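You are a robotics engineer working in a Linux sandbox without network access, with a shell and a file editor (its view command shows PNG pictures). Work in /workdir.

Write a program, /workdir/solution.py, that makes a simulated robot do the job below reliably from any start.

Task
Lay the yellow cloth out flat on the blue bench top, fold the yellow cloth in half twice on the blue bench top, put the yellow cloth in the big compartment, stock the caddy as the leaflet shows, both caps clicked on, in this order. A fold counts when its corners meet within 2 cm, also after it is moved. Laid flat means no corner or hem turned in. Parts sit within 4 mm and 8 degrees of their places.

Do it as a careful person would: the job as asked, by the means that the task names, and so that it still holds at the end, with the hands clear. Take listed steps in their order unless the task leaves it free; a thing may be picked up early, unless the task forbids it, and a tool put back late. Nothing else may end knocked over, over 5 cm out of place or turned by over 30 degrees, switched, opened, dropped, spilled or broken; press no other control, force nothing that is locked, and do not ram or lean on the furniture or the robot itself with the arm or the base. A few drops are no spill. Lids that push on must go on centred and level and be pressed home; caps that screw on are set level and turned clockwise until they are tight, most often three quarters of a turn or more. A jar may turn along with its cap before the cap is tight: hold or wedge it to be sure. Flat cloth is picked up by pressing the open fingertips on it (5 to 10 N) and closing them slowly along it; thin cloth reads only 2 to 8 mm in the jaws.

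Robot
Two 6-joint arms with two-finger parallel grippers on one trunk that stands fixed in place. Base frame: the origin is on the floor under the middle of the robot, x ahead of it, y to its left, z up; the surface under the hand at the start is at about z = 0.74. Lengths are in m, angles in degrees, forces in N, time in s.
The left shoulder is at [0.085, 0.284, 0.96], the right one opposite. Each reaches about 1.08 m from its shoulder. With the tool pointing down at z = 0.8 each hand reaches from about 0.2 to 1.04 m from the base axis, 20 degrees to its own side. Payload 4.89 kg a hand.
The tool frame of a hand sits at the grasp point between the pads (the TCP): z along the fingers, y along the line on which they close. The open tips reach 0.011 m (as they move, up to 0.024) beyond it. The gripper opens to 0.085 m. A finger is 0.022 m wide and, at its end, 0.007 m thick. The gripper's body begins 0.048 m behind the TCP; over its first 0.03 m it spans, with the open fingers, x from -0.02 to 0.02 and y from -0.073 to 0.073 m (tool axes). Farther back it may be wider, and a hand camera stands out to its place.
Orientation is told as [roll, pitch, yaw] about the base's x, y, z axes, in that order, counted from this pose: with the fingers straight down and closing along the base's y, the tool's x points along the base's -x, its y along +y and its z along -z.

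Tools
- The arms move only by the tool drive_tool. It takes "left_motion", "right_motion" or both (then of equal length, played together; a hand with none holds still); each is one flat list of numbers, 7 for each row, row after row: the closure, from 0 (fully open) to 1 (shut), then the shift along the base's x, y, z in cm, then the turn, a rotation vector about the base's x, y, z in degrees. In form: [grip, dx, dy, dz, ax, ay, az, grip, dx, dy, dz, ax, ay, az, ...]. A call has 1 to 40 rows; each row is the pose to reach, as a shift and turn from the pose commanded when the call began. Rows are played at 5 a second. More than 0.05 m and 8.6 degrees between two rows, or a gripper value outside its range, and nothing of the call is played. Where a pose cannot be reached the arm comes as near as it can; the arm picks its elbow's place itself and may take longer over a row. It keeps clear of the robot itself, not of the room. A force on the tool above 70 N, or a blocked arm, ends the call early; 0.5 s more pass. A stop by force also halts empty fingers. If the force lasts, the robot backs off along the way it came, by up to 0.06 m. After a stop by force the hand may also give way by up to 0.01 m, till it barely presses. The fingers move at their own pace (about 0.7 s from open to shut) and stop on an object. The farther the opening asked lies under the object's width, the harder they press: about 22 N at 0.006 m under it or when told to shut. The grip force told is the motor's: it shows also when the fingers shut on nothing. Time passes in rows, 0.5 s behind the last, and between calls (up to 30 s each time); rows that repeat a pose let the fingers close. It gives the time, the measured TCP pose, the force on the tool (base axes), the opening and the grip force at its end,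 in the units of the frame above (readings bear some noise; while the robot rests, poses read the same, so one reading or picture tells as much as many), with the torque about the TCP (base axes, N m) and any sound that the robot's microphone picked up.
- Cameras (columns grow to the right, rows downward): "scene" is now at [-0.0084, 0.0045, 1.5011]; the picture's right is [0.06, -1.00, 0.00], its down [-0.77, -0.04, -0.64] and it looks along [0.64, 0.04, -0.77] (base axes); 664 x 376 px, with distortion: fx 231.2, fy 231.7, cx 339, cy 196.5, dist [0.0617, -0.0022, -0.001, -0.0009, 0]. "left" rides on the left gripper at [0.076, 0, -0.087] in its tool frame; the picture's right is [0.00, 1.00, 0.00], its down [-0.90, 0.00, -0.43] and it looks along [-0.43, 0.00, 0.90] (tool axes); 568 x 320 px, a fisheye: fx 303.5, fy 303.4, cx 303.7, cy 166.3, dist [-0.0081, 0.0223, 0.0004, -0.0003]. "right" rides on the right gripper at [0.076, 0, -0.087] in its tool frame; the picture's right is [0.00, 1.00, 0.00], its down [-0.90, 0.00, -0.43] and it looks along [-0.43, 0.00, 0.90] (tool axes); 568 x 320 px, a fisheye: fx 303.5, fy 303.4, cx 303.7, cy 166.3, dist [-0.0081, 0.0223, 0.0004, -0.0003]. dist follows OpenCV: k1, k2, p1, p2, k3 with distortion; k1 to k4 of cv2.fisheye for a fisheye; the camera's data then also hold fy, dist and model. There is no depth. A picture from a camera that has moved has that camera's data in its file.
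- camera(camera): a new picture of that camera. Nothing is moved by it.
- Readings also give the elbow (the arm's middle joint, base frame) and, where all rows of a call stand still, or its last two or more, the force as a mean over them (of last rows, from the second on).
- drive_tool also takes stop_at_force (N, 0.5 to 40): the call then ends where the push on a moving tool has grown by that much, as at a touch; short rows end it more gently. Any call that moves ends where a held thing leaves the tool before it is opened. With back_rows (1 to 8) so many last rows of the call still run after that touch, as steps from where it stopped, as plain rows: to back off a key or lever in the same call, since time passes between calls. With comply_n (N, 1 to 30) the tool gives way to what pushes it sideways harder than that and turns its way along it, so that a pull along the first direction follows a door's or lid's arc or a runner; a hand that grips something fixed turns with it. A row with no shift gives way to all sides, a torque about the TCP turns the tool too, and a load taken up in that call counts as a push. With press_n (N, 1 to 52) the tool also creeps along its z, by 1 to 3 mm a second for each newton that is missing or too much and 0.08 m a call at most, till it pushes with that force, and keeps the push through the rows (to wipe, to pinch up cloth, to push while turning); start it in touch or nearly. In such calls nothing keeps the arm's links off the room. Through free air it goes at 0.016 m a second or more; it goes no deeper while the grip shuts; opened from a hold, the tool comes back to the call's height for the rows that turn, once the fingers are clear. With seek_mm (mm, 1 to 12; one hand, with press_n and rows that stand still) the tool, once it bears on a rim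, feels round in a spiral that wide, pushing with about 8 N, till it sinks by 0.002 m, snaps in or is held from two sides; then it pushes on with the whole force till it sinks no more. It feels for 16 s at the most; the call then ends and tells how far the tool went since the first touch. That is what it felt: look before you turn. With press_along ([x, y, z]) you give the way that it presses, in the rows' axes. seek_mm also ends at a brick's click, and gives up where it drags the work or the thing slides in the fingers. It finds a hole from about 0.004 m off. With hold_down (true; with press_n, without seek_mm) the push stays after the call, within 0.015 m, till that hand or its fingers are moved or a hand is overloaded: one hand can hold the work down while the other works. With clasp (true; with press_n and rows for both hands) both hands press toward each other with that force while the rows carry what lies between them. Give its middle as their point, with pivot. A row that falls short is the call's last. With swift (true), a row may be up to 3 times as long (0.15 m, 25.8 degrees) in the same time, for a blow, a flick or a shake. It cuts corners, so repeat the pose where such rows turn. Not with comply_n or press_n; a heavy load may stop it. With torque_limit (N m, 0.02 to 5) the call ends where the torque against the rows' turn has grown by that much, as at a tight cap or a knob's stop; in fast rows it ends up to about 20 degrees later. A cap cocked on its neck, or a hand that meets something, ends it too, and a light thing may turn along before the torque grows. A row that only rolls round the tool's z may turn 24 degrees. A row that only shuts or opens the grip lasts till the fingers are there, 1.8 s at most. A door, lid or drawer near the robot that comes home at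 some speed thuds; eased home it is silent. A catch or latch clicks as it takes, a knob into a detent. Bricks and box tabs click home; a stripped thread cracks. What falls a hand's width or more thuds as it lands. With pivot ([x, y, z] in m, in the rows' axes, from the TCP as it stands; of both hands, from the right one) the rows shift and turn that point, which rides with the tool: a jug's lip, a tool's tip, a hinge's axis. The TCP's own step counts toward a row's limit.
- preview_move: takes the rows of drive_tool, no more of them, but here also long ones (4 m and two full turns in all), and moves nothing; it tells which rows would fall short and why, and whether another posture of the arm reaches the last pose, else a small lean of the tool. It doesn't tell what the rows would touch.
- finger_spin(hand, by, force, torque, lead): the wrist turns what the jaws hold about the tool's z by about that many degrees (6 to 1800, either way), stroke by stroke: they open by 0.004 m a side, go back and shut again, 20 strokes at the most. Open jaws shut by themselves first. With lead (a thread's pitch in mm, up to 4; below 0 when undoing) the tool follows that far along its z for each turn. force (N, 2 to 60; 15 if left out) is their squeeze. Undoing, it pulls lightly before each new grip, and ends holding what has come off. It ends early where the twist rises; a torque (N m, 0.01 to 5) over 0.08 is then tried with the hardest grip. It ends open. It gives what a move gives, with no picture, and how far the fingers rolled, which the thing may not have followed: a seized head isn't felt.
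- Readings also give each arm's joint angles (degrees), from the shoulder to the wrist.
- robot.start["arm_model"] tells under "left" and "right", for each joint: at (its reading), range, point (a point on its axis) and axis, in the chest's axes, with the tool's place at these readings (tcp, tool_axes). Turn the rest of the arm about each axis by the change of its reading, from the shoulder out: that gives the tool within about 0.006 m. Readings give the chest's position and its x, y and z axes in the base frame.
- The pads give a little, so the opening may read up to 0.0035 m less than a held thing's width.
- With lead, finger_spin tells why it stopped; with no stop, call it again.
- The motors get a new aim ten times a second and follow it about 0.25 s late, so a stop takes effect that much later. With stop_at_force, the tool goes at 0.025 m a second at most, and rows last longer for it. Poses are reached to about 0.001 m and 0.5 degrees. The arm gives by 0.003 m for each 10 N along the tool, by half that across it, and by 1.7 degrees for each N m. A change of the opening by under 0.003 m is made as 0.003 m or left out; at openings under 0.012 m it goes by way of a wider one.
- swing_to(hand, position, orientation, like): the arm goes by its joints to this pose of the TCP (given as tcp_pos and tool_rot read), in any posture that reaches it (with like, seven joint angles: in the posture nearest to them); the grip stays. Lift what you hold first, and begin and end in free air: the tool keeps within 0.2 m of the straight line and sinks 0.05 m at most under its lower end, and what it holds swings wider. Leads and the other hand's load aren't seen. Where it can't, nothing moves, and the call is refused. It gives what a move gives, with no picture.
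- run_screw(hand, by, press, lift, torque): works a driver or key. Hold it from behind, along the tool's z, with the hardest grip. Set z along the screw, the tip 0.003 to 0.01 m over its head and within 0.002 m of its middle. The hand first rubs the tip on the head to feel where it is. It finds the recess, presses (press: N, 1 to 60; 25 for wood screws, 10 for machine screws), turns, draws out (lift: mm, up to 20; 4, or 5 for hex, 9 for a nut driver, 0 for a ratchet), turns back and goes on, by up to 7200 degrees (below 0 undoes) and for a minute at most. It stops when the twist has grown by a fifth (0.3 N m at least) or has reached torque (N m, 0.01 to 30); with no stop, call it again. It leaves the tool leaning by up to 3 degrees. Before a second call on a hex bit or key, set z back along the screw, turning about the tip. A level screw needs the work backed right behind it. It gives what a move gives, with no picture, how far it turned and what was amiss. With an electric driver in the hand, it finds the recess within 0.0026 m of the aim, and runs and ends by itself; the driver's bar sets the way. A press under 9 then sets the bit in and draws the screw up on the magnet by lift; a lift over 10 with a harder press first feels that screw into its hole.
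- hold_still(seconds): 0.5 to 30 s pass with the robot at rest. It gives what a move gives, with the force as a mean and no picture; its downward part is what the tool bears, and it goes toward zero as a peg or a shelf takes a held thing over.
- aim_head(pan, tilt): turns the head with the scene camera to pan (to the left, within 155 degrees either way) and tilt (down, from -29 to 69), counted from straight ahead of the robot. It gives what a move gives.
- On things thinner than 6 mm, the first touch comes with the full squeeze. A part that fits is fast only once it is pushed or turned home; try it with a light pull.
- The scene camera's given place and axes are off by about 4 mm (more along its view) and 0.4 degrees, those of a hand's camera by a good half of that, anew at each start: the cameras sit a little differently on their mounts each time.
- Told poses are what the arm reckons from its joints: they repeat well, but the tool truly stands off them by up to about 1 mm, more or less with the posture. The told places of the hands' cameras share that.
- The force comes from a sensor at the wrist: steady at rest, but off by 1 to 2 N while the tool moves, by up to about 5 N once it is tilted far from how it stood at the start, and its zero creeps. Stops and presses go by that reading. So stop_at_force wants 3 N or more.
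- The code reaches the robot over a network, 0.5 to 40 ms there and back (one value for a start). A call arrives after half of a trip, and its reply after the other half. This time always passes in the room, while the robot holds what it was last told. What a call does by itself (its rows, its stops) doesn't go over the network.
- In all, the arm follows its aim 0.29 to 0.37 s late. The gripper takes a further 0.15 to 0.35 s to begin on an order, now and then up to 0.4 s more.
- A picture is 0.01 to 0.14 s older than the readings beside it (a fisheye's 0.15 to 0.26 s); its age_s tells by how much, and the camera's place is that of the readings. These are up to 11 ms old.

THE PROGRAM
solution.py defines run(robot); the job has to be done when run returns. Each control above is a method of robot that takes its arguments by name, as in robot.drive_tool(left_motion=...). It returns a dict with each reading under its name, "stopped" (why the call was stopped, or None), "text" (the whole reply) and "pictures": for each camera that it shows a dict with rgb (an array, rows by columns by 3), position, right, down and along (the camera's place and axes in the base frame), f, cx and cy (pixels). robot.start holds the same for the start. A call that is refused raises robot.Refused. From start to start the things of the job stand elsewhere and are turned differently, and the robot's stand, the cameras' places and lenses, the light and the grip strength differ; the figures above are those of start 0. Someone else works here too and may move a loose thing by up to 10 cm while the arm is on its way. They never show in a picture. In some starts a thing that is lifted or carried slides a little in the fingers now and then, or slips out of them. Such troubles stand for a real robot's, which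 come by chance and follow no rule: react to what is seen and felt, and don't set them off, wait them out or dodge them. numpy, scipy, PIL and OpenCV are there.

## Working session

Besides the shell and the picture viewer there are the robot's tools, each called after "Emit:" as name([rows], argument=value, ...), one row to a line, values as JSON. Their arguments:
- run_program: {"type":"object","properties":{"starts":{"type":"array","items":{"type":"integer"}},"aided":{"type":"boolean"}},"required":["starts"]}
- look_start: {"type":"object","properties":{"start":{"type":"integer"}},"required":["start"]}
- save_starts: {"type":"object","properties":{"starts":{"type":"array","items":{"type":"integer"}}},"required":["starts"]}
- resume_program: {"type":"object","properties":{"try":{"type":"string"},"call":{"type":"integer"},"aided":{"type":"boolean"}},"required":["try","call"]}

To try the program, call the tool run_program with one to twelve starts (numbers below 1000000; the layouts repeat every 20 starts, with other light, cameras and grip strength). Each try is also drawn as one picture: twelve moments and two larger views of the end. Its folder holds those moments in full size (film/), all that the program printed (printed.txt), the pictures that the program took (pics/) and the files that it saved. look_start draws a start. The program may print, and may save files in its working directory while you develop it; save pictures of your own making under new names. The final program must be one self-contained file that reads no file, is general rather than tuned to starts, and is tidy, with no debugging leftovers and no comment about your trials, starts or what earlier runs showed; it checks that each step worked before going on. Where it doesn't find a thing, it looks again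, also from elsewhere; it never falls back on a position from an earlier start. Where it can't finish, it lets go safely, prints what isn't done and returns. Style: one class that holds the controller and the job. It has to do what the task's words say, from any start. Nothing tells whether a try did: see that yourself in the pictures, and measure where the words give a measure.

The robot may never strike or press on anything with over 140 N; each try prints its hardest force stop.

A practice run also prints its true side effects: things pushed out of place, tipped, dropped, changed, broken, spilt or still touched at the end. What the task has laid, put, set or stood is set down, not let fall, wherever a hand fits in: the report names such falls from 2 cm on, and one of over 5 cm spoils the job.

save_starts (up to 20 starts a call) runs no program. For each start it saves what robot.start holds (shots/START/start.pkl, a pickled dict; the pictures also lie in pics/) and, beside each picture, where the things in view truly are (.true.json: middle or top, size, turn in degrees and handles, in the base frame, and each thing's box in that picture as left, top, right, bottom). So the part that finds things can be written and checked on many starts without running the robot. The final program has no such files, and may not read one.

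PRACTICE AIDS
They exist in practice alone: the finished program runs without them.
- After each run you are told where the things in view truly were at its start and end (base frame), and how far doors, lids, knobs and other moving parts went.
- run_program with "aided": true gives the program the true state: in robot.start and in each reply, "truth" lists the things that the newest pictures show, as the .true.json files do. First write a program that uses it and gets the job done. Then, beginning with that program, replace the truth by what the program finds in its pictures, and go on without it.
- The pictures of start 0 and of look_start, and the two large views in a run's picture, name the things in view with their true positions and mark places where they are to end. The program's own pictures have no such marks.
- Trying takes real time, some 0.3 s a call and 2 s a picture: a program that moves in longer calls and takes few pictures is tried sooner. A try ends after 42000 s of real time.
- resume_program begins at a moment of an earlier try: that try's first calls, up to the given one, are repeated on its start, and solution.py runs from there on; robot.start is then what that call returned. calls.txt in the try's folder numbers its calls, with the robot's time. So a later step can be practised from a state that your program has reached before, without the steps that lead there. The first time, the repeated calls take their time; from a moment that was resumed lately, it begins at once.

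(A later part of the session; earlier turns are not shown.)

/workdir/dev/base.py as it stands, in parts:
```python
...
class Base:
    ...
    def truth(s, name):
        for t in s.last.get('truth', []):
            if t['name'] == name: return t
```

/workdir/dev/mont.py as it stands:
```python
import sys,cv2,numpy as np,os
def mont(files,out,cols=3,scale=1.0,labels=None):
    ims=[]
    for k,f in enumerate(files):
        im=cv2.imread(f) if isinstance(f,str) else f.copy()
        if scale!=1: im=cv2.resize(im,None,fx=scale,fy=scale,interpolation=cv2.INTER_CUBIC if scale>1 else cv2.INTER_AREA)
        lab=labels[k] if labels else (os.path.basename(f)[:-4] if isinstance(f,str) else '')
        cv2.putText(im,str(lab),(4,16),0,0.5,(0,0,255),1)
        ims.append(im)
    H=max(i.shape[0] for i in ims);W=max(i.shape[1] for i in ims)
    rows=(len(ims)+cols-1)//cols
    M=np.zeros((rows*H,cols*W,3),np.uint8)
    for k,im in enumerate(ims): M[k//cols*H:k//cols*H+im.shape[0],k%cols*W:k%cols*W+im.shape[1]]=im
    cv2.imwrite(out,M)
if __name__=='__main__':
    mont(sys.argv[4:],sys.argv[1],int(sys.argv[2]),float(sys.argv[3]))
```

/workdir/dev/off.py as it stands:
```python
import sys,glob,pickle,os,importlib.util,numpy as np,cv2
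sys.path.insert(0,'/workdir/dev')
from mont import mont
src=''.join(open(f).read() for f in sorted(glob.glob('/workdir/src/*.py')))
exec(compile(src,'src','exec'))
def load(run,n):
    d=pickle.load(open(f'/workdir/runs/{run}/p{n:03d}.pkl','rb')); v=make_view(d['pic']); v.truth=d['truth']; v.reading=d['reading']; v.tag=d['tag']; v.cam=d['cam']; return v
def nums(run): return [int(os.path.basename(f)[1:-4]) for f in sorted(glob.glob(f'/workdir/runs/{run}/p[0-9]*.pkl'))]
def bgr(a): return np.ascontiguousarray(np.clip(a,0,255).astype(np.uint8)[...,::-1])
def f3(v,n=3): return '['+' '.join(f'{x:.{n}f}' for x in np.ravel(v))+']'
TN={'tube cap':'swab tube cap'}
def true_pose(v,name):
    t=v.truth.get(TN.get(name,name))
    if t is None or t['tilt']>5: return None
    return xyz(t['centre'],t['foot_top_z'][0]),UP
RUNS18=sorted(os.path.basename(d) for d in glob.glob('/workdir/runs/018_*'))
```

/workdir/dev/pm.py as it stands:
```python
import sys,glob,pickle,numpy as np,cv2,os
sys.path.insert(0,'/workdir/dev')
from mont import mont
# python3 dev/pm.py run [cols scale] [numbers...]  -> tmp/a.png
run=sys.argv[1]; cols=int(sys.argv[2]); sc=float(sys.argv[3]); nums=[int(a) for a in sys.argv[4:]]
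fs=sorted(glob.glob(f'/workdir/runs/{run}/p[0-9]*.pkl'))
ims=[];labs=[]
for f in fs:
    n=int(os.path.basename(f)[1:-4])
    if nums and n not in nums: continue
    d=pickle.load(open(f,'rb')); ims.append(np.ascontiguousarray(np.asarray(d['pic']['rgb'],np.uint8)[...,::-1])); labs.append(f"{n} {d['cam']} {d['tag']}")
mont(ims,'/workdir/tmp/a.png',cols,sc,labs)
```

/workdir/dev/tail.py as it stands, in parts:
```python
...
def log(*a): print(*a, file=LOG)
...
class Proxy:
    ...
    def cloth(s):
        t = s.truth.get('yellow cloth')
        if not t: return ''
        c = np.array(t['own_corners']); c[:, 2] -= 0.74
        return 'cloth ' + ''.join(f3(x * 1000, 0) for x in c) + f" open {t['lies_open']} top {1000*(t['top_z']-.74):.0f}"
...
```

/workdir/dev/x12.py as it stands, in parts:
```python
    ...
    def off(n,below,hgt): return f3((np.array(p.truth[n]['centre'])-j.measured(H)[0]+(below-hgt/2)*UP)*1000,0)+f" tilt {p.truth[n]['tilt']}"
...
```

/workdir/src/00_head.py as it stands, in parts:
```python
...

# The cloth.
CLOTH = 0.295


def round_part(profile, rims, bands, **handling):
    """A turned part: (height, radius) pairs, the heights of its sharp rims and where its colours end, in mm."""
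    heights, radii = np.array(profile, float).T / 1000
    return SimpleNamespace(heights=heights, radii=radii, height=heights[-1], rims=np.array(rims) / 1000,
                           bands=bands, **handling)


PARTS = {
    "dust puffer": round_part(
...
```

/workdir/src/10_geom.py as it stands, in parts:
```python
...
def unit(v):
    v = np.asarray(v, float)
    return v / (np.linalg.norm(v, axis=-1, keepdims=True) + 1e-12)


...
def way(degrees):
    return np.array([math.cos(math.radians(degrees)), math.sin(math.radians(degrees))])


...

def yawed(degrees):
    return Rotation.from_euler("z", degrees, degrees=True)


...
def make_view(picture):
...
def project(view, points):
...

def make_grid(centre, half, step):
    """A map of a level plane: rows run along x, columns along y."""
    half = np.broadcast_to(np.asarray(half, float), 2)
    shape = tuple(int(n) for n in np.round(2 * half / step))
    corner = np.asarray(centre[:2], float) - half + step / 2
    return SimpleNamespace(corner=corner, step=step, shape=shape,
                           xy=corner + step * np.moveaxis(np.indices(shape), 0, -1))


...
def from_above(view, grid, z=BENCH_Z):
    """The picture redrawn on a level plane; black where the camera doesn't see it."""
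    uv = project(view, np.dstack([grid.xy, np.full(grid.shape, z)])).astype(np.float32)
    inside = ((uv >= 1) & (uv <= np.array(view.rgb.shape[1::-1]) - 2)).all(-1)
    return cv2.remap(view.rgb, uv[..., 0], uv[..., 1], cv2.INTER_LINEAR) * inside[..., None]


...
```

```bash
cd /workdir; cat dev/x12.py; echo ------; cat dev/x7.py; echo -----; cat dev/x8.py; echo ----; cat dev/x1.py
```

```text
def tip_reach(g): return 0.0245-(0.057-math.sqrt(0.057**2-(g/2-0.0055)**2))
P={ 'dust puffer':dict(prof=[(0,14),(26,14),(36,19),(50,22.5),(64,19),(77,5),(112,2)],tips=44.5,w=45,hole=(129,60)),
    'spray bottle':dict(prof=[(0,16),(70,16),(77,12),(83,11.5),(90,9),(100,6)],tips=44,w=32,hole=(73,60)),
    'spray cap':dict(prof=[(0,11),(24,11)],tips=7,w=22,on='spray bottle',seat=82),
    'swab tube':dict(prof=[(0,11),(71,11),(79,9.7)],tips=42,w=22,hole=(129,0)),
    'key brush':dict(prof=[(0,10.7),(60,10.7),(76,13),(83,11)],tips=31,w=23,hole=(73,0)),
    'swab tube cap':dict(prof=[(0,12),(16,12)],tips=4,w=24,on='swab tube',seat=69),
    'gel pot':dict(prof=[(0,24),(30,25),(44,25)],tips=29,w=50,hole=(101,-62))}
def cloud(p,skip):
    pts=[]
    for n,d in P.items():
        if n in skip or n not in p.truth: continue
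        t=p.truth[n]; h=np.linspace(0,d['prof'][-1][0],12); r=np.interp(h,*zip(*d['prof']))
        for a in range(0,360,20): pts+=[xyz(t['centre'][:2]+way(a)*rr/1000,t['foot_top_z'][0]+hh/1000) for hh,rr in zip(h,r)]
    for n in ('stock tray','cleaning caddy'):
        t=p.truth[n]; u=way(t['yaw']); a,b=t['size'][0]/2,t['size'][1]/2
        for s in np.linspace(-1,1,70):
            for q in (u*a*s+across(u)*b,u*a*s-across(u)*b,u*a+across(u)*b*s,-u*a+across(u)*b*s): pts.append(xyz(t['centre'][:2]+q,t['foot_top_z'][1]))
    return np.array(pts)
def clearance(pts,tip,rot,g):
    x,y,t=rot.inv().apply(pts-tip).T; x=-x; y=np.abs(y); best=1
    for x0,x1,y0,y1,t0 in ((-.011,.011,0,g/2+.008,0),(-.011,.011,0,g/2+.016,.005),(-.02,.02,0,g/2+.028,.035),(-.02,.02,0,min(g/2+.045,.073),.048),(-.02,.02,0,.073,.062),(-.045,.045,0,.073,.098),(.04,.105,0,.03,.085)):
        best=min(best,np.sqrt(np.maximum(np.maximum(x0-x,x-x1),0)**2+np.maximum(y-y1,0)**2+np.maximum(t0-t,0)**2).min())
    return best
def best_yaw(pts,tip,g,yaws):
    return max(((min(clearance(pts,tip,yawed(y),g),0.016)-abs(y)*2e-5,y) for y in yaws))
def st(p,n):
    t=p.truth[n]; return f"{n}: {f3(np.array(t['centre'])*1000,0)} z{t['foot_top_z']} tilt {t['tilt']} yaw {t['yaw']}"
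def exp(j, p):
    p.show=False; H='left'; done=set()
    j.travel({'right':(np.array([0.45,-0.35,1.05]),yawed(0)),'left':(np.array([0.58,0.2,1.08]),yawed(0))},1.06); j.look(H)
    cad=p.truth['cleaning caddy']; ins=np.array(cad['centre'][:2])+way(cad['yaw'])*0.1
    for yaw,h in ((0,0.2),(-80,0.15),(80,0.15)):
        j.travel({H:(xyz(ins-way(yaw)*0.01,0.773+h),yawed(yaw),0)},0.92); j.look(H)
    tray=np.array(p.truth['stock tray']['centre'][:2])
    for dx,dy in ((0,-0.17),(-0.04,-0.06),(0,0.06),(-0.04,0.17)):
        j.travel({H:(xyz(tray+[dx-0.01,dy],0.96),yawed(0),0)},0.93); j.look(H)
    def scan():
        for dx,dy in ((0,-0.17),(0.1,-0.06),(0,0.06),(0.1,0.17)):
            j.travel({H:(xyz(tray+[dx-0.01,dy],0.98),yawed(0),0)},0.95); j.look(H)
    def off(n,below,hgt): return f3((np.array(p.truth[n]['centre'])-j.measured(H)[0]+(below-hgt/2)*UP)*1000,0)+f" tilt {p.truth[n]['tilt']}"
    for n,d in P.items():
      for attempt in range(3):
        t=p.truth[n]
        if t['tilt']>10 or t['foot_top_z'][0]<0.7 or ('on' in d and d['on'] not in done): log('RES skip',st(p,n)); break
        w=d['w']/1000; g=w+0.011; hgt=d['prof'][-1][0]/1000; tips=d['tips']/1000+(0.003 if n=='spray cap' else 0)
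        tip=xyz(t['centre'],t['foot_top_z'][0]+tips); c,yaw=best_yaw(cloud(p,[n]),tip,g,range(-90,91,10))
        j.travel({H:(xyz(tip,t['foot_top_z'][0]+hgt+TIP+0.012),yawed(yaw),closure(g))},0.90); j.look(H)
        t2=p.truth[n]
        if dist(t2['centre'],t['centre'])>0.002: log('RES moved early',st(p,n),t['centre']); continue
        ok=j.follow({H:(tip+tip_reach(w)*UP,)},step=0.005,stop_at_force=8); j.look(H)
        if dist(p.truth[n]['centre'],t['centre'])>0.002: log('RES moved late',st(p,n),t['centre']); j.move(H,xyz(tip,0.9)); continue
        j.move(H,grip=closure(w-0.006)); log('res grasp',n,'clear %.0f'%(c*1000),yaw,ok,j.gap(H),j.reading[H+'_grasp_force'],st(p,n))
        below=tips+tip_reach(w)
        ok=j.follow({H:(j.pos[H]+0.02*UP,)},step=0.01)
        cad=p.truth['cleaning caddy']; u=way(cad['yaw'])
        if 'hole' in d: at=np.array(cad['centre'][:2])+(u*d['hole'][0]+across(u)*d['hole'][1])/1000; rim=0.773; seat=0.748
        else: b=p.truth[d['on']]; at=np.array(b['centre'][:2]); rim=b['foot_top_z'][1]; seat=b['foot_top_z'][0]+(0.081 if n=='spray cap' else 0.071)
        c2,yaw=best_yaw(cloud(p,[n,d.get('on')]),xyz(at,seat+tips),g,range(-100,101,10))
        ok=ok and j.travel({H:(xyz(at,rim+below+0.02),yawed(yaw))},0.872+below); j.look(H)
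        e=np.array(p.truth[n]['centre'])-j.measured(H)[0]+(below-hgt/2)*UP
        log('RES' if np.abs(e).max()>0.0019 or p.truth[n]['tilt']>1 or min(c,c2)<0.003 else 'res','carried',n,ok,'clear %.0f %.0f'%(c*1000,c2*1000),yaw,j.gap(H),'off',off(n,below,hgt))
        if j.gap(H)<w-0.005 or not ok:
            j.move(H,grip=closure(g)); j.move(H,xyz(j.pos[H],0.97)); scan(); log('RES lost',st(p,n)); continue
        j.move(H,xyz(at,rim+below+0.004-min(e[2],0)))
        j.follow({H:(xyz(at,seat+below-0.002),)},step=0.003,stop_at_force=6); high=p.truth[n]['foot_top_z'][0]-seat
        if high>0.004:
            log('RES down high',n,f3(high*1000,1),f3(j.force(H),1),off(n,below,hgt))
            j.drive({H:[(j.grip[H],j.pos[H],j.rot[H])]*5},press_n=10,seek_mm=5)
            log('RES seek',f3(j.force(H),1),st(p,n),off(n,below,hgt))
        j.move(H,grip=closure(g)); j.move(H,xyz(j.pos[H],seat+hgt+TIP+0.015),step=0.02); j.look(H)
        if 'on' in d:
            j.move(H,grip=1.0); j.move(H,xyz(at,seat+hgt+TIP+0.003))
            j.drive({H:[(1.0,j.pos[H],j.rot[H])]*4},press_n=10); z0=j.measured(H)[0][2]; heard=[j.reading.get('heard')]
            for f in (20,35,52):
                j.drive({H:[(1.0,j.pos[H],j.rot[H])]*6},press_n=f); heard.append(j.reading.get('heard'))
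            log('RES cap',n,heard,z0,j.measured(H)[0][2],f3(j.force(H),0),p.truth[n]['foot_top_z'],p.truth[n]['tilt'])
            j.move(H,j.pos[H]+0.03*UP,step=0.015)
        t=p.truth[n]; done.add(n)
        log('RES' if dist(t['centre'][:2],at)>0.0025 or abs(t['foot_top_z'][0]-seat)>0.0021 or t['tilt']>3 else 'res','placed',st(p,n)); break
    j.travel({H:(xyz(ins,0.98),yawed(0),0)},0.95); j.look(H)
    j.travel({H:(xyz(ins+[0,0.1],0.95),yawed(-80),0)},0.95); j.look(H)
------
def spread(p):
    C=corners(p); D=np.linalg.norm(C[:,None]-C[None],axis=-1); return f3(D[np.triu_indices(4,1)]*1000,0)
def pose(tip,rot): return tip+TIP*rot.apply(UP),rot
def pinch3(j,G,opening,press=7):
    j.travel({h:(*pose(xyz(at,BENCH_Z+0.02),r),closure(opening)) for h,(at,r) in G.items()},0.85)
    j.follow({h:pose(xyz(at,BENCH_Z+0.004),r) for h,(at,r) in G.items()},step=0.005)
    j.drive({k:[(closure(o),j.pos[k],j.rot[k]) for o in (opening,opening,0,0)] for k in G},press_n=press,press_along=[0,0,-1])
def draglay(j, ends, d, hang, slide, floor=BENCH_Z, rots=None, high=0.03):
    st=[]; rots=rots or dict(j.rot); L=hang+slide
    for back,z in [(L+0.005,hang+high),(L+0.005,hang+0.004),(hang-0.008,hang-0.02),(hang*0.45,hang*0.42),(0.012,0.013),(0,0.008)]:
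        st.append({h:pose(xyz(e-d*back,floor+z),rots[h]) for h,e in ends.items()})
    j.follow(st[0]); j.follow(*st[1:4],step=0.015); j.follow(*st[4:],step=0.015)
def exp(j, p):
    j.look('right')
    C=corners(p)[:,:2]; cen=C.mean(0); o=np.argsort(C[:,0]); sides=[o[:2],o[2:]]
    G={}
    for h,k,s in zip(HANDS,sides,(1,-1)):
        u=C[k[0]]-C[k[1]]; u=unit(u*np.sign(u[1])); at=C[k].mean(0)-s*across(u)*0.015
        G[h]=(at,yawed(heading(u)-90))
    pinch3(j,G,0.04)
    j.follow({h:(xyz(j.pos[h],BENCH_Z+TIP+0.16),) for h in HANDS},step=0.02); j.look('scene')
    w=dist(j.pos['left'],j.pos['right'])
    d=np.array([0,1.0]); ends={h:np.array([cen[0]-s*w/2,-0.10]) for h,s in zip(HANDS,(1,-1))}
    draglay(j,ends,d,0.13,0.05)
    j.follow({h:(None,None,closure(0.03)) for h in HANDS},{h:(j.pos[h]+0.06*UP,) for h in HANDS},step=0.02)
    log('FOLD1',spread(p))
    c=j.survey_cloth(np.array([cen[0],-0.17]),0.3)
    C=corners(p)[:,:2]; o=np.argsort(-C[:,0]); F,N=C[o[:2]].mean(0),C[o[2:]].mean(0); u=unit(F-N); v=across(u)
    mid=(F+N)/2; width=((c.edge-mid)@v)[np.abs((c.edge-mid)@u)<0.02].max(); log('width',width)
    lean=10
    G={'left':(mid+v*(width-0.015),leaned(yawed(heading(u)-90),-v,lean)),'right':(mid+v*0.015,leaned(yawed(heading(u)+90),v,lean))}
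    pinch3(j,G,0.045,press=9)
    j.look('scene')
    j.follow({h:(xyz(j.pos[h],BENCH_Z+TIP+0.16),) for h in HANDS},step=0.02); j.look('scene')
    ends={h:np.array([0.65,G[h][0][1]]) for h in HANDS}
    draglay(j,ends,np.array([1.0,0]),0.125,0.05)
    j.follow({h:(None,None,closure(0.03)) for h in HANDS},{h:(j.pos[h]+0.06*UP,) for h in HANDS},step=0.02)
    log('FOLD2',spread(p))
    c=j.survey_cloth(np.array([0.58,-0.17]),0.2)
    pts=c.grid.xy[c.mask]; G={}
    ylo,yhi=pts[np.abs(pts[:,0]-0.63)<0.01][:,1].min(),pts[np.abs(pts[:,0]-0.63)<0.01][:,1].max()
    for h,y,s in (('left',yhi-0.017,1),('right',ylo+0.017,-1)):
        xe=pts[np.abs(pts[:,1]-y)<0.011][:,0].max(); G[h]=(np.array([xe+0.006-0.022,y]),leaned(yawed(-90*s),[0,-s],lean))
    pinch3(j,G,0.044,press=9)
    j.follow({h:(xyz(j.pos[h],BENCH_Z+TIP+0.16),) for h in HANDS},step=0.02); j.look('scene')
    comp=np.array(p.truth['big compartment']['top']); w=dist(G['left'][0],G['right'][0])
    ends={h:comp[:2]+[0.058,s*w/2] for h,s in zip(HANDS,(1,-1))}
    rots={'left':j.rot['left'],'right':within_reach('right',xyz(ends['right'],0.92),j.rot['right'],[0,1])}
    j.follow({h:(xyz(j.pos[h],0.98),) for h in HANDS},{h:pose(xyz(ends[h]-[0.1,0],0.95),rots[h]) for h in HANDS})
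    draglay(j,ends,np.array([1.0,0]),0.12,0.018,0.748,rots,0.05)
    j.follow({h:(None,None,closure(0.022)) for h in HANDS},{h:(j.pos[h]+0.06*UP,) for h in HANDS},step=0.02)
    log('STOWED',spread(p))
    j.travel({'right':(np.array([0.5,-0.2,1.0]),yawed(0),0),'left':(xyz(comp[:2]-[0.02,0],0.95),yawed(0),0)},0.93); j.look('left')
-----
def pose(tip,rot): return tip+TIP*rot.apply(UP),rot
def pinch3(j,G,opening,press=7):
    j.travel({h:(*pose(xyz(at,BENCH_Z+0.02),r),closure(opening)) for h,(at,r) in G.items()},0.85)
    j.follow({h:pose(xyz(at,BENCH_Z+0.004),r) for h,(at,r) in G.items()},step=0.005)
    j.drive({k:[(closure(o),j.pos[k],j.rot[k]) for o in (opening,opening,0,0)] for k in G},press_n=press,press_along=[0,0,-1])
def draglay(j, ends, d, hang, slide, floor=BENCH_Z, rots=None, high=0.03):
    st=[]; rots=rots or dict(j.rot); L=hang+slide
    for back,z in [(L+0.005,hang+high),(L+0.005,hang+0.004),(hang-0.008,hang-0.02),(hang*0.45,hang*0.42),(0.015,0.014),(0,0.005)]:
        st.append({h:pose(xyz(e-d*back,floor+z),within_reach(h,xyz(e-d*back,floor+z+TIP),rots[h],slack=0.02)) for h,e in ends.items()})
    j.follow(st[0]); j.follow(*st[1:],step=0.025)
def exp(j, p):
    p.show=False
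    j.look('right'); far=1
    for mode,apron,op,how in (('P',8,40,'unpinch'),('P',8,40,'unpinch'),('P',-5,40,'iron'),('P',-5,40,'iron'),('B',12,40,'unpinch'),('B',12,40,'unpinch'),('P',4,36,'unpinch'),('P',4,36,'unpinch')):
        j.look('scene'); C=corners(p)[:,:2]; cen=C.mean(0)
        o=np.argsort(C[:,0]); pair=o[2:] if far else o[:2]; pair=pair[np.argsort(-C[pair,1])]
        line=unit(C[pair[0]]-C[pair[1]]); inw=across(line); inw*=np.sign(inw@(cen-C[pair[0]])); G={}; rots={}
        for h,k,s in zip(HANDS,pair,(1,-1)):
            if mode=='P': d=inw; at=C[k]-s*line*0.014+d*(apron+op/2)/1000; yaw=wrap(heading(d)-90-90*s,180)+90*s
            else: d=unit(inw-s*line); at=C[k]+d*(apron+op/2)/1000; yaw=wrap(heading(d)-90,180)
            G[h]=(at,yawed(yaw)); rots[h]=yawed(yaw+90-heading(line))
        pinch3(j,G,op/1000); gaps=[j.gap(h) for h in HANDS]
        if min(gaps)<0.0007: log('RES miss',mode,apron,op,gaps); j.let_go(HANDS); continue
        w=dist(G['left'][0],G['right'][0]); fwd=np.array([1.0,0])*(1 if far else -1)
        inset=(apron+op)/1000*(1 if mode=='P' else 0.7)
        ends={h:np.array([0.59,-0.19+s*w/2])+fwd*(CLOTH/2-inset) for h,s in zip(HANDS,(1,-1))}
        draglay(j,ends,fwd,CLOTH-inset,0.04,rots=rots)
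        if how=='unpinch':
            j.drive({h:[(closure(o),j.pos[h],j.rot[h]) for o in (0,0,0,0.02,0.035,op/1000+0.008)] for h in HANDS},press_n=5,press_along=[0,0,-1])
            j.follow({h:(j.pos[h]+0.06*UP,) for h in HANDS},step=0.02)
        else:
            j.let_go(HANDS,0.045); log('RES  released',p.cloth())
            C=corners(p)[:,:2]
            T={h:C[k]-s*line*0.014+inw*0.008 for h,k,s in zip(HANDS,pair,(1,-1))}
            j.follow({h:(xyz(T[h],BENCH_Z+TIP+0.03),None,1.0) for h in HANDS},{h:(xyz(T[h],BENCH_Z+TIP+0.004),) for h in HANDS},step=0.012)
            j.drive({h:[(1.0,j.pos[h]+xyz(fwd*t+s*line*t*0.1,0),j.rot[h]) for t in (0,0,0,0,0.01,0.02,0.03,0.04)] for h,s in zip(HANDS,(1,-1))},press_n=4,press_along=[0,0,-1])
            j.follow({h:(j.pos[h]+0.06*UP,) for h in HANDS},step=0.02)
        D=corners(p)
        log('RES',mode,apron,op,how,far,f3(np.array(gaps)*1000,1),'held',pair,'z',f3((D[:,2]-.74)*1000,0),p.truth['yellow cloth']['lies_open'],'top',round(1000*(p.truth['yellow cloth']['top_z']-.74)),'sides',f3(np.linalg.norm(D-np.roll(D,-1,0),axis=1)*1000,0))
        rot=leaned(yawed(-90),way(90),CAMERA_TILT)
        j.travel({'right':(np.array([0.59,-0.25,1.19])-rot.apply(CAMERA_AT),rot,0.0),'left':(np.array([0.5,0.1,0.95]),yawed(0))},0.85); j.look('right')
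        far=1-far
----
def dump(c):
    log(f'SEEN area {c.area/CLOTH**2:.2f} centre {f3(c.centre)}')
    for k in c.corners: log(f'   corner {f3(k.at*1000,0)} h {k.height*1000:.0f} ang {k.angle:.0f} ch {k.change:.0f} blunt {k.blunt*1000:.1f} len {f3(np.array(k.lengths)*1000,0)} odds {true_corner_odds(k):.2f}')
def exp(j, p):
    v = make_view(p.start['pictures']['scene']); j.note_free_bench(v)
    centre, breadth = j.spot_cloth(v)
    for it in range(4):
        c = j.survey_cloth(centre, breadth); dump(c); log(p.cloth())
        if it == 3: break
        wc = j.work_centre(); log('work', f3(wc))
        best = None
        for a, b in itertools.combinations(c.corners, 2):
            d = dist(a.at, b.at)
            if d < 0.15: continue
            s = (true_corner_odds(a) + 0.05) * (true_corner_odds(b) + 0.05)
            if d > 0.32: s *= 0.1
            line = unit(a.at - b.at)
            s *= 0.5 + 0.5 * abs(line[1])
            if best is None or s > best[0]: best = (s, a, b)
        _, a, b = best
        if (a.at - b.at) @ [-0.3, 1] < 0: a, b = b, a
        log('pick', f3(a.at), f3(b.at))
        bite = [0.020, 0.026, 0.032][START % 3]
        grasps = {}
        for h, k in zip(HANDS, (a, b)):
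            yaw = wrap(heading(k.inward) - 90, 180)
            opening = bite + 0.005
            grasps[h] = (k.at + k.inward * (bite - opening / 2), yaw, opening)
        ok = j.pinch(grasps); log('pinched', ok, bite)
        if ok:
            fwd = np.array([-1.0, 0]) if (a.at + b.at)[0] / 2 < c.centre[0] - 0.05 or it == 0 else np.array([1.0, 0])
            end = wc + fwd * (CLOTH / 2 - 0.015) + [0, CLOTH / 2 - 0.015]
            w = dist(j.pos['left'], j.pos['right'])
            turn = wrap(-90 - heading(b.at - a.at))
            yaws = {h: float(np.clip(grasps[h][1] + turn, -100, 100)) for h in HANDS}
            top = xyz(end - fwd * 0.30, BENCH_Z + 0.33)
            mid = {h: (j.pos[h] + 0.1 * UP, within_reach(h, j.pos[h] + 0.1 * UP, j.rot[h])) for h in HANDS}
            j.follow(mid, j.pair_station(top, min(w, 0.22) - 0.01, yaws))
            w = j.pull_taut(0.42); log('taut', w)
            j.look('scene')
            w = dist(*(j.pos[h] - TIP * j.rot[h].apply(UP) for h in HANDS))
            j.lay_down(end, w, yaws, fwd, 0.29)
            centre = end - fwd * 0.14 - [0, w / 2]; breadth = 0.33
        else:
            j.let_go(HANDS)
```

```bash
cd /workdir; cat > tmp/a.py <<'E'
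exec(open('/workdir/dev/off.py').read())
print(RUNS18)
v=load(RUNS18[0],2)
for k,t in v.truth.items(): print(k,{a:b for a,b in t.items() if a!='name'})
print(nums(RUNS18[0]))
E
python3 tmp/a.py | cut -c1-420; python3 dev/pm.py 018_start21 3 0.8 2 4 6 8 10 12 14 16 18
```

```text
['018_start21', '018_start22', '018_start23', '018_start24', '018_start26', '018_start27', '018_start28', '018_start30', '018_start31', '018_start32', '018_start34', '018_start37']
yellow cloth {'centre': [0.573, -0.243, 0.757], 'corners': [[0.663, -0.16, 0.741], [0.462, -0.228, 0.746], [0.52, -0.289, 0.762], [0.64, -0.281, 0.748]], 'top_z': 0.793, 'own_corners': [[0.462, -0.228, 0.746], [0.578, -0.243, 0.741], [0.663, -0.16, 0.741], [0.511, -0.279, 0.757]], 'lies_open': 0.21}
blue bench top {'top': [0.68, 0.17, 0.74], 'size': [1.54, 0.78], 'yaw': -90.0}
big compartment {'top': [0.558, 0.165, 0.748], 'size': [0.19, 0.188], 'yaw': -93.0}
cleaning caddy {'centre': [0.555, 0.106, 0.756], 'size': [0.32, 0.2, 0.033], 'yaw': -93.0, 'tilt': 0, 'foot_top_z': [0.74, 0.773]}
spray bottle {'centre': [0.383, 0.207, 0.794], 'size': [0.032, 0.032, 0.1], 'yaw': -90.0, 'tilt': 0, 'foot_top_z': [0.744, 0.844]}
dust puffer {'centre': [0.383, 0.146, 0.8], 'size': [0.045, 0.045, 0.112], 'yaw': -90.0, 'tilt': 0, 'foot_top_z': [0.744, 0.856]}
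gel pot {'centre': [0.384, -0.042, 0.766], 'size': [0.05, 0.05, 0.044], 'yaw': -90.0, 'tilt': 0, 'foot_top_z': [0.744, 0.788]}
key brush {'centre': [0.397, 0.297, 0.781], 'size': [0.026, 0.026, 0.083], 'yaw': -106.0, 'tilt': 0, 'foot_top_z': [0.74, 0.823]}
swab tube {'centre': [0.31, 0.146, 0.779], 'size': [0.022, 0.022, 0.079], 'yaw': -87.0, 'tilt': 0, 'foot_top_z': [0.74, 0.819]}
spray cap {'centre': [0.31, 0.221, 0.752], 'size': [0.022, 0.022, 0.024], 'yaw': -40.0, 'tilt': 0, 'foot_top_z': [0.74, 0.764]}
swab tube cap {'centre': [0.396, 0.033, 0.752], 'size': [0.024, 0.024, 0.016], 'yaw': 115.0, 'tilt': 0, 'foot_top_z': [0.744, 0.76]}
caddy leaflet {'centre': [0.837, 0.198, 0.873], 'size': [0.42, 0.193, 0.265], 'yaw': -73.0, 'tilt': 0, 'foot_top_z': [0.74, 1.005]}
stock tray {'centre': [0.384, 0.103, 0.746], 'size': [0.36, 0.09, 0.012], 'yaw': -90.0, 'tilt': 0, 'foot_top_z': [0.74, 0.752]}
[2, 4, 6, 8, 10, 12, 14, 16, 18, 20, 24, 29, 31, 33, 37, 42, 44, 46, 50, 55, 64, 66, 70, 76, 78, 80, 84, 90, 92, 94, 98, 103, 112, 114, 118, 123, 125, 127]
```

View /workdir/tmp/a.png

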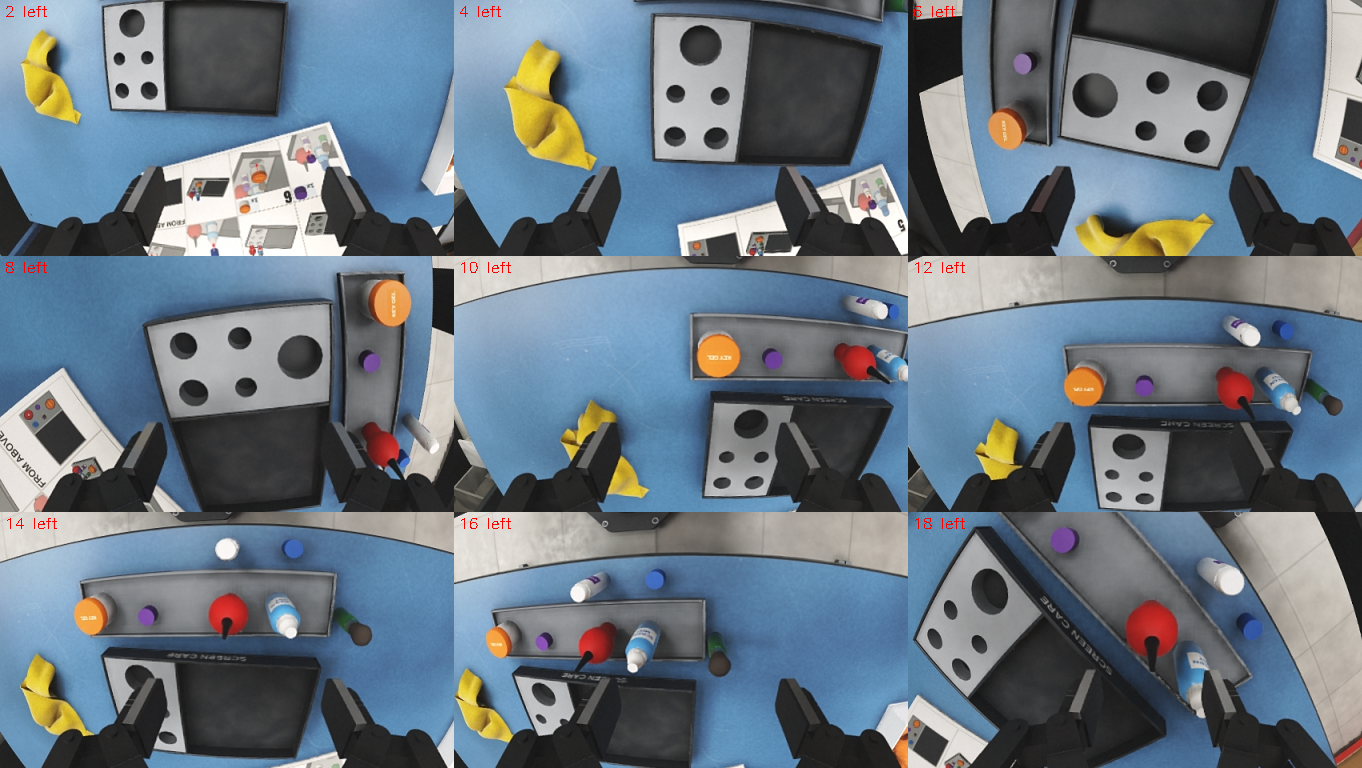

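```bash
cd /workdir; python3 - <<'E'
import re
s=open('src/00_head.py').read()
s=s.replace('''# The cloth.
CLOTH = 0.295
''','''# The cloth.
CLOTH = 0.295

# The caddy. Its own axes run from its middle toward the insert, and to the left of that.
CADDY_HALF, CADDY_TOP, CADDY_FLOOR = (0.16, 0.1), 0.773, 0.748
INSERT_AT, INSERT_HALF = (0.0975, 0.0), (0.0565, 0.094)
COMPARTMENT_AT = (-0.059, 0.0)
HOLES = {"dust puffer": (0.129, 0.0596, 0.01515), "spray bottle": (0.073, 0.0595, 0.0172),
         "swab tube": (0.129, 0.0, 0.01205), "key brush": (0.0733, -0.0005, 0.0121),
         "gel pot": (0.1015, -0.062, 0.025)}
TRAY_HALF, TRAY_RIM, TRAY_FLOOR = (0.18, 0.045), 0.752, 0.744
''')
open('src/00_head.py','w').write(s)
s=open('src/10_geom.py').read()
s=s.replace('''def make_grid(centre''','''def trimmed(view, trim):
    """The view with its camera shifted and turned a little, in the camera's own axes."""
    return SimpleNamespace(**{**vars(view), "origin": view.origin + trim[:3] @ view.axes,
                              "axes": Rotation.from_rotvec(trim[3:]).as_matrix() @ view.axes})


def read_picture(image, uv, outside=0.0):
    values = ndimage.map_coordinates(image, uv.reshape(-1, 2).T[::-1], order=1, cval=outside)
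    return values.reshape(uv.shape[:-1])


def make_grid(centre''')
s=s.replace('''def yawed(degrees):''','''def placed(frame, local):
    """Points given in a frame (x, y, yaw), in the base's axes."""
    local = np.asarray(local, float)
    return frame[:2] + local[..., :1] * way(frame[2]) + local[..., 1:2] * way(frame[2] + 90)


def yawed(degrees):''')
open('src/10_geom.py','w').write(s)
E
cat > src/25_caddyvis.py <<'E'


# ---------------------------------------------------------------- seeing the caddy

def insert_pattern(u, w):
    """The insert from above, light on dark, and where that pattern reaches."""
    outside = np.maximum(np.abs(u) - INSERT_HALF[0], np.abs(w) - INSERT_HALF[1])
    light = outside < 0
    for x, y, radius in HOLES.values():
        light &= np.hypot(u + INSERT_AT[0] - x, w - y) > radius
    return light, outside < 0.007


def best_match(image, grid, pattern, half, yaws):
    """The frame (x, y, yaw) at which a pattern fits a map best, and how well."""
    cells = round(half / grid.step)
    offsets = grid.step * (np.moveaxis(np.indices((2 * cells + 1,) * 2), 0, -1) - cells)
    image, best = np.pad(image, cells, "edge").astype(np.float32), (-1.0, None)
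    for yaw in yaws:
        values, mask = (a.astype(np.float32) for a in pattern(offsets @ way(yaw), offsets @ way(yaw + 90)))
        values = mask * (values - values[mask > 0].mean())
        total, squares = (cv2.matchTemplate(a, mask, cv2.TM_CCORR) for a in (image, image ** 2))
        spread = np.maximum(squares - total ** 2 / mask.sum(), 0) + 0.01 * mask.sum()
        fit = cv2.matchTemplate(image, values, cv2.TM_CCORR) / np.sqrt(spread * (values ** 2).sum())
        cell = np.unravel_index(np.argmax(fit), fit.shape)
        if fit[cell] > best[0]:
            best = float(fit[cell]), np.r_[grid.xy[cell], yaw]
    return best


def spot_caddy(view, centre, half):
    """The caddy's frame, roughly, if its insert shows within so far of a place."""
    grid = make_grid(centre, half, 0.003)
    light = np.log(from_above(view, grid, CADDY_TOP).min(-1) + 25)
    fit, frame = best_match(light, grid, insert_pattern, 0.12, range(-180, 180, 4))
    return (np.r_[placed(frame, np.negative(INSERT_AT)), frame[2]] if fit > 0.6 else None), fit


def hole_rims(frame, names):
    """Points round the named holes, and the same a millimetre farther out."""
    ring = np.array([way(angle) for angle in range(0, 360, 10)])
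    holes = np.array([HOLES[name] for name in names])[:, None]
    return [np.insert(placed(frame, holes[..., :2] + (holes[..., 2:] + more) * ring).reshape(-1, 2), 2, CADDY_TOP, 1)
            for more in (0.0, 0.001)]


def find_rims(view, frame, names, reach):
    """Where the holes' rims show within reach of their due places: which points, their pixels and normals."""
    rim, outer = (project(view, points) for points in hole_rims(frame, names))
    normals = unit(np.linalg.norm(outer - rim, axis=1, keepdims=True) * (outer - rim))
    steps = np.linspace(-1, 1, 41) * (reach * np.median(np.linalg.norm(outer - rim, axis=1)) / 0.001 + 2)
    grey = cv2.GaussianBlur(view.rgb.mean(-1), (0, 0), 0.7)
    lines = rim[:, None] + steps[:, None] * normals[:, None]
    inner, beyond = (read_picture(grey, lines + side * 0.7 * normals[:, None], np.nan) for side in (-1, 1))
    rise = np.nan_to_num(beyond - inner)
    peak = np.clip(rise.argmax(1), 1, len(steps) - 2)
    before, top, after = (rise[np.arange(len(rise)), peak + k] for k in (-1, 0, 1))
    shift = steps[peak] + (steps[1] - steps[0]) * (before - after) / np.minimum(2 * (before - 2 * top + after), -1e-6)
    found = (top > 0.12 * np.nanmedian(beyond[:, -1])) & (top >= np.maximum(before, after))
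    return found, (rim + shift[:, None] * normals)[found], normals[found]


def fit_caddy(views, frame, names, calibrate=False):
    """The caddy's frame from the rims of its empty holes, the camera's trim and the share of the rims that fit."""
    start = np.r_[frame, np.zeros(6)]
    spread = np.r_[0.02, 0.02, 6.0, np.r_[[0.002] * 3, [0.004] * 3] * (1.0 if calibrate else 1e-3)]

    def misses(scaled):
        values = start + scaled * spread
        rims = hole_rims(values[:3], names)[0]
        return np.concatenate([((project(trimmed(view, values[3:]), rims[found]) - uv) * normals).sum(1)
                               for view, (found, uv, normals) in zip(views, seen)] + [scaled])

    scaled = np.zeros(9)
    for reach in (0.008, 0.004, 0.001, 0.001):
        values = start + scaled * spread
        seen = [find_rims(trimmed(view, values[3:]), values[:3], names, reach) for view in views]
        scaled = optimize.least_squares(misses, scaled, loss="soft_l1", f_scale=0.5).x
    values = start + scaled * spread
    fit_caddy.res = misses(scaled)[:-9]; fit_caddy.seen = seen
    return values[:3], values[3:], (np.abs(misses(scaled)[:-9]) < 1).sum() / (36 * len(names) * len(views))
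E
cat > tmp/a.py <<'E'
exec(open('/workdir/dev/off.py').read())
import time
for run in RUNS18:
    V=[load(run,n) for n in (2,4,6,8)]; t=V[0].truth['cleaning caddy']; T=np.r_[t['centre'][:2],t['yaw']]
    t0=time.time(); fr,fit=spot_caddy(V[1],(0.62,0.12),0.3); t1=time.time()
    if fr is None: print(run,'none',fit); continue
    f,trim,share=fit_caddy(V[1:],fr,list(HOLES),True)
    print(run,f'{fit:.2f}',f3((fr-T)*[1000,1000,1],1),f3((f-T)*[1000,1000,1],1),f3(trim[:3]*1000,1),f3(np.degrees(trim[3:]),2),f'{share:.2f} rms {np.std(fit_caddy.res):.2f} mean {np.mean(fit_caddy.res):.2f}',f'{t1-t0:.1f} {time.time()-t1:.1f}',
      *[f3((fit_caddy([trimmed(v,trim)],f,list(HOLES))[0]-f)[:2]*1000,1) for v in V+[load(run,14)]])
for s in range(20):
    st=pickle.load(open(f'/workdir/shots/{s}/start.pkl','rb')); v=make_view(st['pictures']['scene'])
    import json
    tr=json.load(open(glob.glob(f'/workdir/shots/{s}/pics/*scene.true.json')[0])); tr=tr if isinstance(tr,list) else tr['things']
    t=[x for x in tr if x['name']=='cleaning caddy']
    fr,fit=spot_caddy(v,(0.65,0.1),(0.35,0.6))
    print(s,f'{fit:.2f}',None if fr is None or not t else f3((fr-np.r_[t[0]['centre'][:2],t[0]['yaw']])*[1000,1000,1],0),end='; ')
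E
python3 tmp/a.py
```

```text
018_start21 0.83 [-5.1 -1.1 1.0] [0.5 1.3 -0.2] [-1.4 1.8 -5.8] [0.19 -0.18 -0.07] 1.00 rms 0.25 mean 0.27 0.6 0.2 [-0.4 0.7] [-0.0 -0.1] [-0.1 0.0] [0.1 0.0] [-0.7 0.4]
018_start22 0.83 [-3.1 0.9 -2.0] [0.4 1.5 -0.5] [-3.2 3.4 0.8] [0.16 -0.25 -0.10] 1.00 rms 0.27 mean 0.28 0.6 0.2 [-0.9 0.6] [-0.0 -0.2] [-0.0 0.1] [0.0 0.0] [-0.4 0.6]
018_start23 0.85 [-0.1 -0.1 0.0] [1.4 1.3 -0.3] [-0.3 2.2 -4.1] [0.05 -0.04 -0.02] 1.00 rms 0.23 mean 0.24 0.6 0.2 [0.1 -0.5] [0.1 0.0] [-0.2 -0.0] [0.1 -0.0] [-0.6 -2.5]
018_start24 0.83 [-1.3 -0.5 -1.0] [0.5 0.5 -0.5] [-1.6 1.6 -7.1] [0.11 -0.22 -0.07] 1.00 rms 0.25 mean 0.28 0.6 0.2 [-0.5 -0.6] [0.1 -0.1] [-0.1 0.0] [0.0 0.0] [0.3 0.4]
018_start26 0.87 [1.4 -1.5 -1.0] [1.4 1.2 -0.5] [1.1 0.6 -3.7] [0.20 0.04 0.04] 0.98 rms 0.29 mean 0.40 0.4 0.1 [0.1 -0.7] [0.0 0.0] [0.0 -0.0] [-0.0 -0.0] [1.4 -0.1]
018_start27 0.82 [-5.7 2.5 2.0] [-0.5 2.3 0.2] [-3.8 1.7 -1.7] [-0.08 -0.09 -0.06] 1.00 rms 0.25 mean 0.31 0.4 0.1 [-0.9 -0.4] [0.1 0.0] [-0.2 0.0] [0.1 -0.0] [-0.5 0.9]
018_start28 0.86 [-1.1 -2.1 0.0] [0.9 1.8 0.1] [1.0 1.8 0.8] [0.05 -0.31 -0.04] 1.00 rms 0.26 mean 0.31 0.4 0.1 [-0.2 0.6] [0.1 -0.0] [-0.1 0.0] [0.0 0.0] [0.1 0.5]
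018_start30 0.85 [-1.7 -0.5 1.0] [-0.2 2.9 -0.3] [0.1 -0.2 -4.4] [0.17 -0.15 -0.04] 0.98 rms 0.28 mean 0.40 0.4 0.1 [-0.2 0.1] [0.1 -0.0] [-0.1 -0.0] [0.1 0.0] [-0.1 0.4]
018_start31 0.82 [-0.3 -2.5 -2.0] [0.7 1.0 -0.5] [-2.3 -1.2 -7.1] [0.80 -0.60 -0.11] 0.99 rms 0.28 mean 0.35 0.6 0.1 [2.4 1.7] [-0.2 -0.2] [0.1 0.0] [0.0 0.1] [2.4 0.5]
018_start32 0.81 [-5.9 -1.1 2.0] [0.1 0.1 0.2] [-0.6 -1.2 4.4] [0.72 -0.01 -0.01] 0.98 rms 0.29 mean 0.39 0.6 0.2 [2.5 0.3] [-0.0 0.0] [-0.1 -0.0] [0.1 0.0] [2.4 0.7]
018_start34 0.82 [-0.1 -1.1 -1.0] [0.9 1.2 -0.4] [-0.2 2.4 -1.0] [-0.15 -0.28 -0.07] 0.97 rms 0.31 mean 0.40 0.4 0.1 [0.6 0.9] [0.1 -0.1] [-0.0 0.1] [-0.1 -0.0] [1.5 1.2]
018_start37 0.85 [0.1 -2.9 0.0] [-0.4 -1.5 -0.6] [1.7 -0.9 -3.4] [0.24 -0.06 -0.01] 0.90 rms 0.37 mean 0.53 0.3 0.1 [-0.1 -0.2] [-0.1 0.1] [0.1 -0.0] [-0.1 -0.0] [1.1 0.1]
0 0.82 [8 -9 -1]; 1 0.81 [2 3 1]; 2 0.83 [1 2 -2]; 3 0.86 [-11 1 0]; 4 0.85 [9 3 -1]; 5 0.79 [9 1 -2]; 6 0.83 [-1 -0 -1]; 7 0.81 [-5 -3 2]; 8 0.85 [-6 5 0]; 9 0.81 [-12 -6 -2]; 10 0.84 [2 0 1]; 11 0.82 [-5 7 -2]; 12 0.83 [-5 9 2]; 13 0.81 [10 1 1]; 14 0.83 [-2 -0 -1]; 15 0.83 [4 3 1]; 16 0.83 [-4 3 0]; 17 0.83 [-5 7 0]; 18 0.82 [-0 4 -2]; 19 0.83 [7 6 1]; 
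```

```bash
cd /workdir; cat > tmp/a.py <<'E'
exec(open('/workdir/dev/off.py').read())
from scipy.sparse import lil_matrix
N=list(HOLES); D=[]
for run in RUNS18:
    V=[load(run,n) for n in (2,4,6,8,10,12,14,16)]; t=V[0].truth['cleaning caddy']
    fr,fit=spot_caddy(V[1],(0.62,0.12),0.3)
    f,trim,share=fit_caddy(V[1:4],fr,N,True); f,trim2,share=fit_caddy([trimmed(v,trim) for v in V[:4]],f,N,True)
    V=V[:4]+[V[6]]
    seen=[find_rims(trimmed(v,trim+trim2),f,N,0.001) for v in V]
    D.append((V,f,trim+trim2,seen,t))
H0=np.array([HOLES[n] for n in N])
def res(x):
    global CADDY_TOP
    for k,n in enumerate(N): HOLES[n]=tuple(H0[k]+x[3*k:3*k+3]*1e-3)
    CADDY_TOP=0.773+x[15]*1e-3; out=[x[:15]*0.05]
    for i,(V,f,trim,seen,t) in enumerate(D):
        y=x[16+10*i:26+10*i]; rims=hole_rims(f+y[:3]*[1e-3,1e-3,1],N)[0]; tr=trim+y[3:9]*1e-3
        for v,(found,uv,nn) in zip(V,seen): out.append(((project(trimmed(v,tr),rims[found])-uv)*nn).sum(1)-y[9])
        out.append(tr/np.r_[[0.002]*3,[0.004]*3]*1.0)
        out.append((f[:2]+y[:2]*1e-3-t['centre'][:2])*1000); out.append([(f[2]+y[2]-t['yaw'])*2])
    return np.concatenate(out)
r=optimize.least_squares(res,np.zeros(16+10*len(D)),loss='soft_l1',f_scale=0.5,max_nfev=12); x=r.x; e=res(x)
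print('top',CADDY_TOP,'rms',np.median(np.abs(e))*1.48)
for n in N: print(n,f3(np.array(HOLES[n])*1000,2))
for i,(V,f,trim,seen,t) in enumerate(D):
    y=x[16+10*i:26+10*i]; tr=trim+y[3:9]*1e-3
    print(f3((f[:2]+y[:2]*1e-3-t['centre'][:2])*1000,1),f'{f[2]+y[2]-t["yaw"]:.2f}',f3(tr[:3]*1000,1),f3(np.degrees(tr[3:]),2),f'{y[9]:.2f}')
E
time python3 tmp/a.py
```

```text
top 0.7698710477402023 rms 0.20409424420474534
dust puffer [127.95 59.70 15.12]
spray bottle [71.87 59.83 17.14]
swab tube [127.85 -0.36 12.12]
key brush [71.78 -0.29 12.15]
gel pot [99.69 -62.37 25.07]
[-0.3 -0.1] 0.21 [-1.0 0.1 -3.5] [0.27 -0.11 0.05] 0.26
[-0.2 0.1] -0.10 [-2.6 1.6 3.1] [0.28 -0.13 -0.04] 0.27
[-0.1 -0.0] 0.51 [-2.5 1.4 -2.0] [-0.05 -0.57 0.34] 0.22
[-0.1 -0.8] -0.20 [-2.4 -0.6 -4.6] [0.29 -0.37 -0.09] 0.28
[0.7 -0.1] -0.25 [0.5 -1.0 -0.7] [0.23 -0.08 -0.04] 0.44
[-1.0 0.9] 0.59 [-4.3 -0.7 0.7] [0.17 -0.20 -0.07] 0.31
[0.4 0.4] 0.35 [1.6 0.3 3.4] [0.09 -0.19 -0.05] 0.31
[-0.6 1.5] 0.06 [0.4 -2.0 -1.4] [0.24 -0.07 -0.05] 0.43
[0.5 -0.4] -0.42 [0.2 -0.1 -4.1] [0.28 -0.05 -0.28] 0.39
[0.1 -1.3] 0.16 [0.2 -1.1 7.5] [0.40 0.22 -0.34] 0.41
[0.6 -0.2] -0.20 [0.8 1.1 1.8] [-0.16 -0.06 -0.19] 0.43
[0.2 -0.2] -0.30 [0.9 -1.7 0.7] [0.09 -0.22 -0.05] 0.61
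real	0m21.528s
user	0m23.348s
sys	0m0.399s
```

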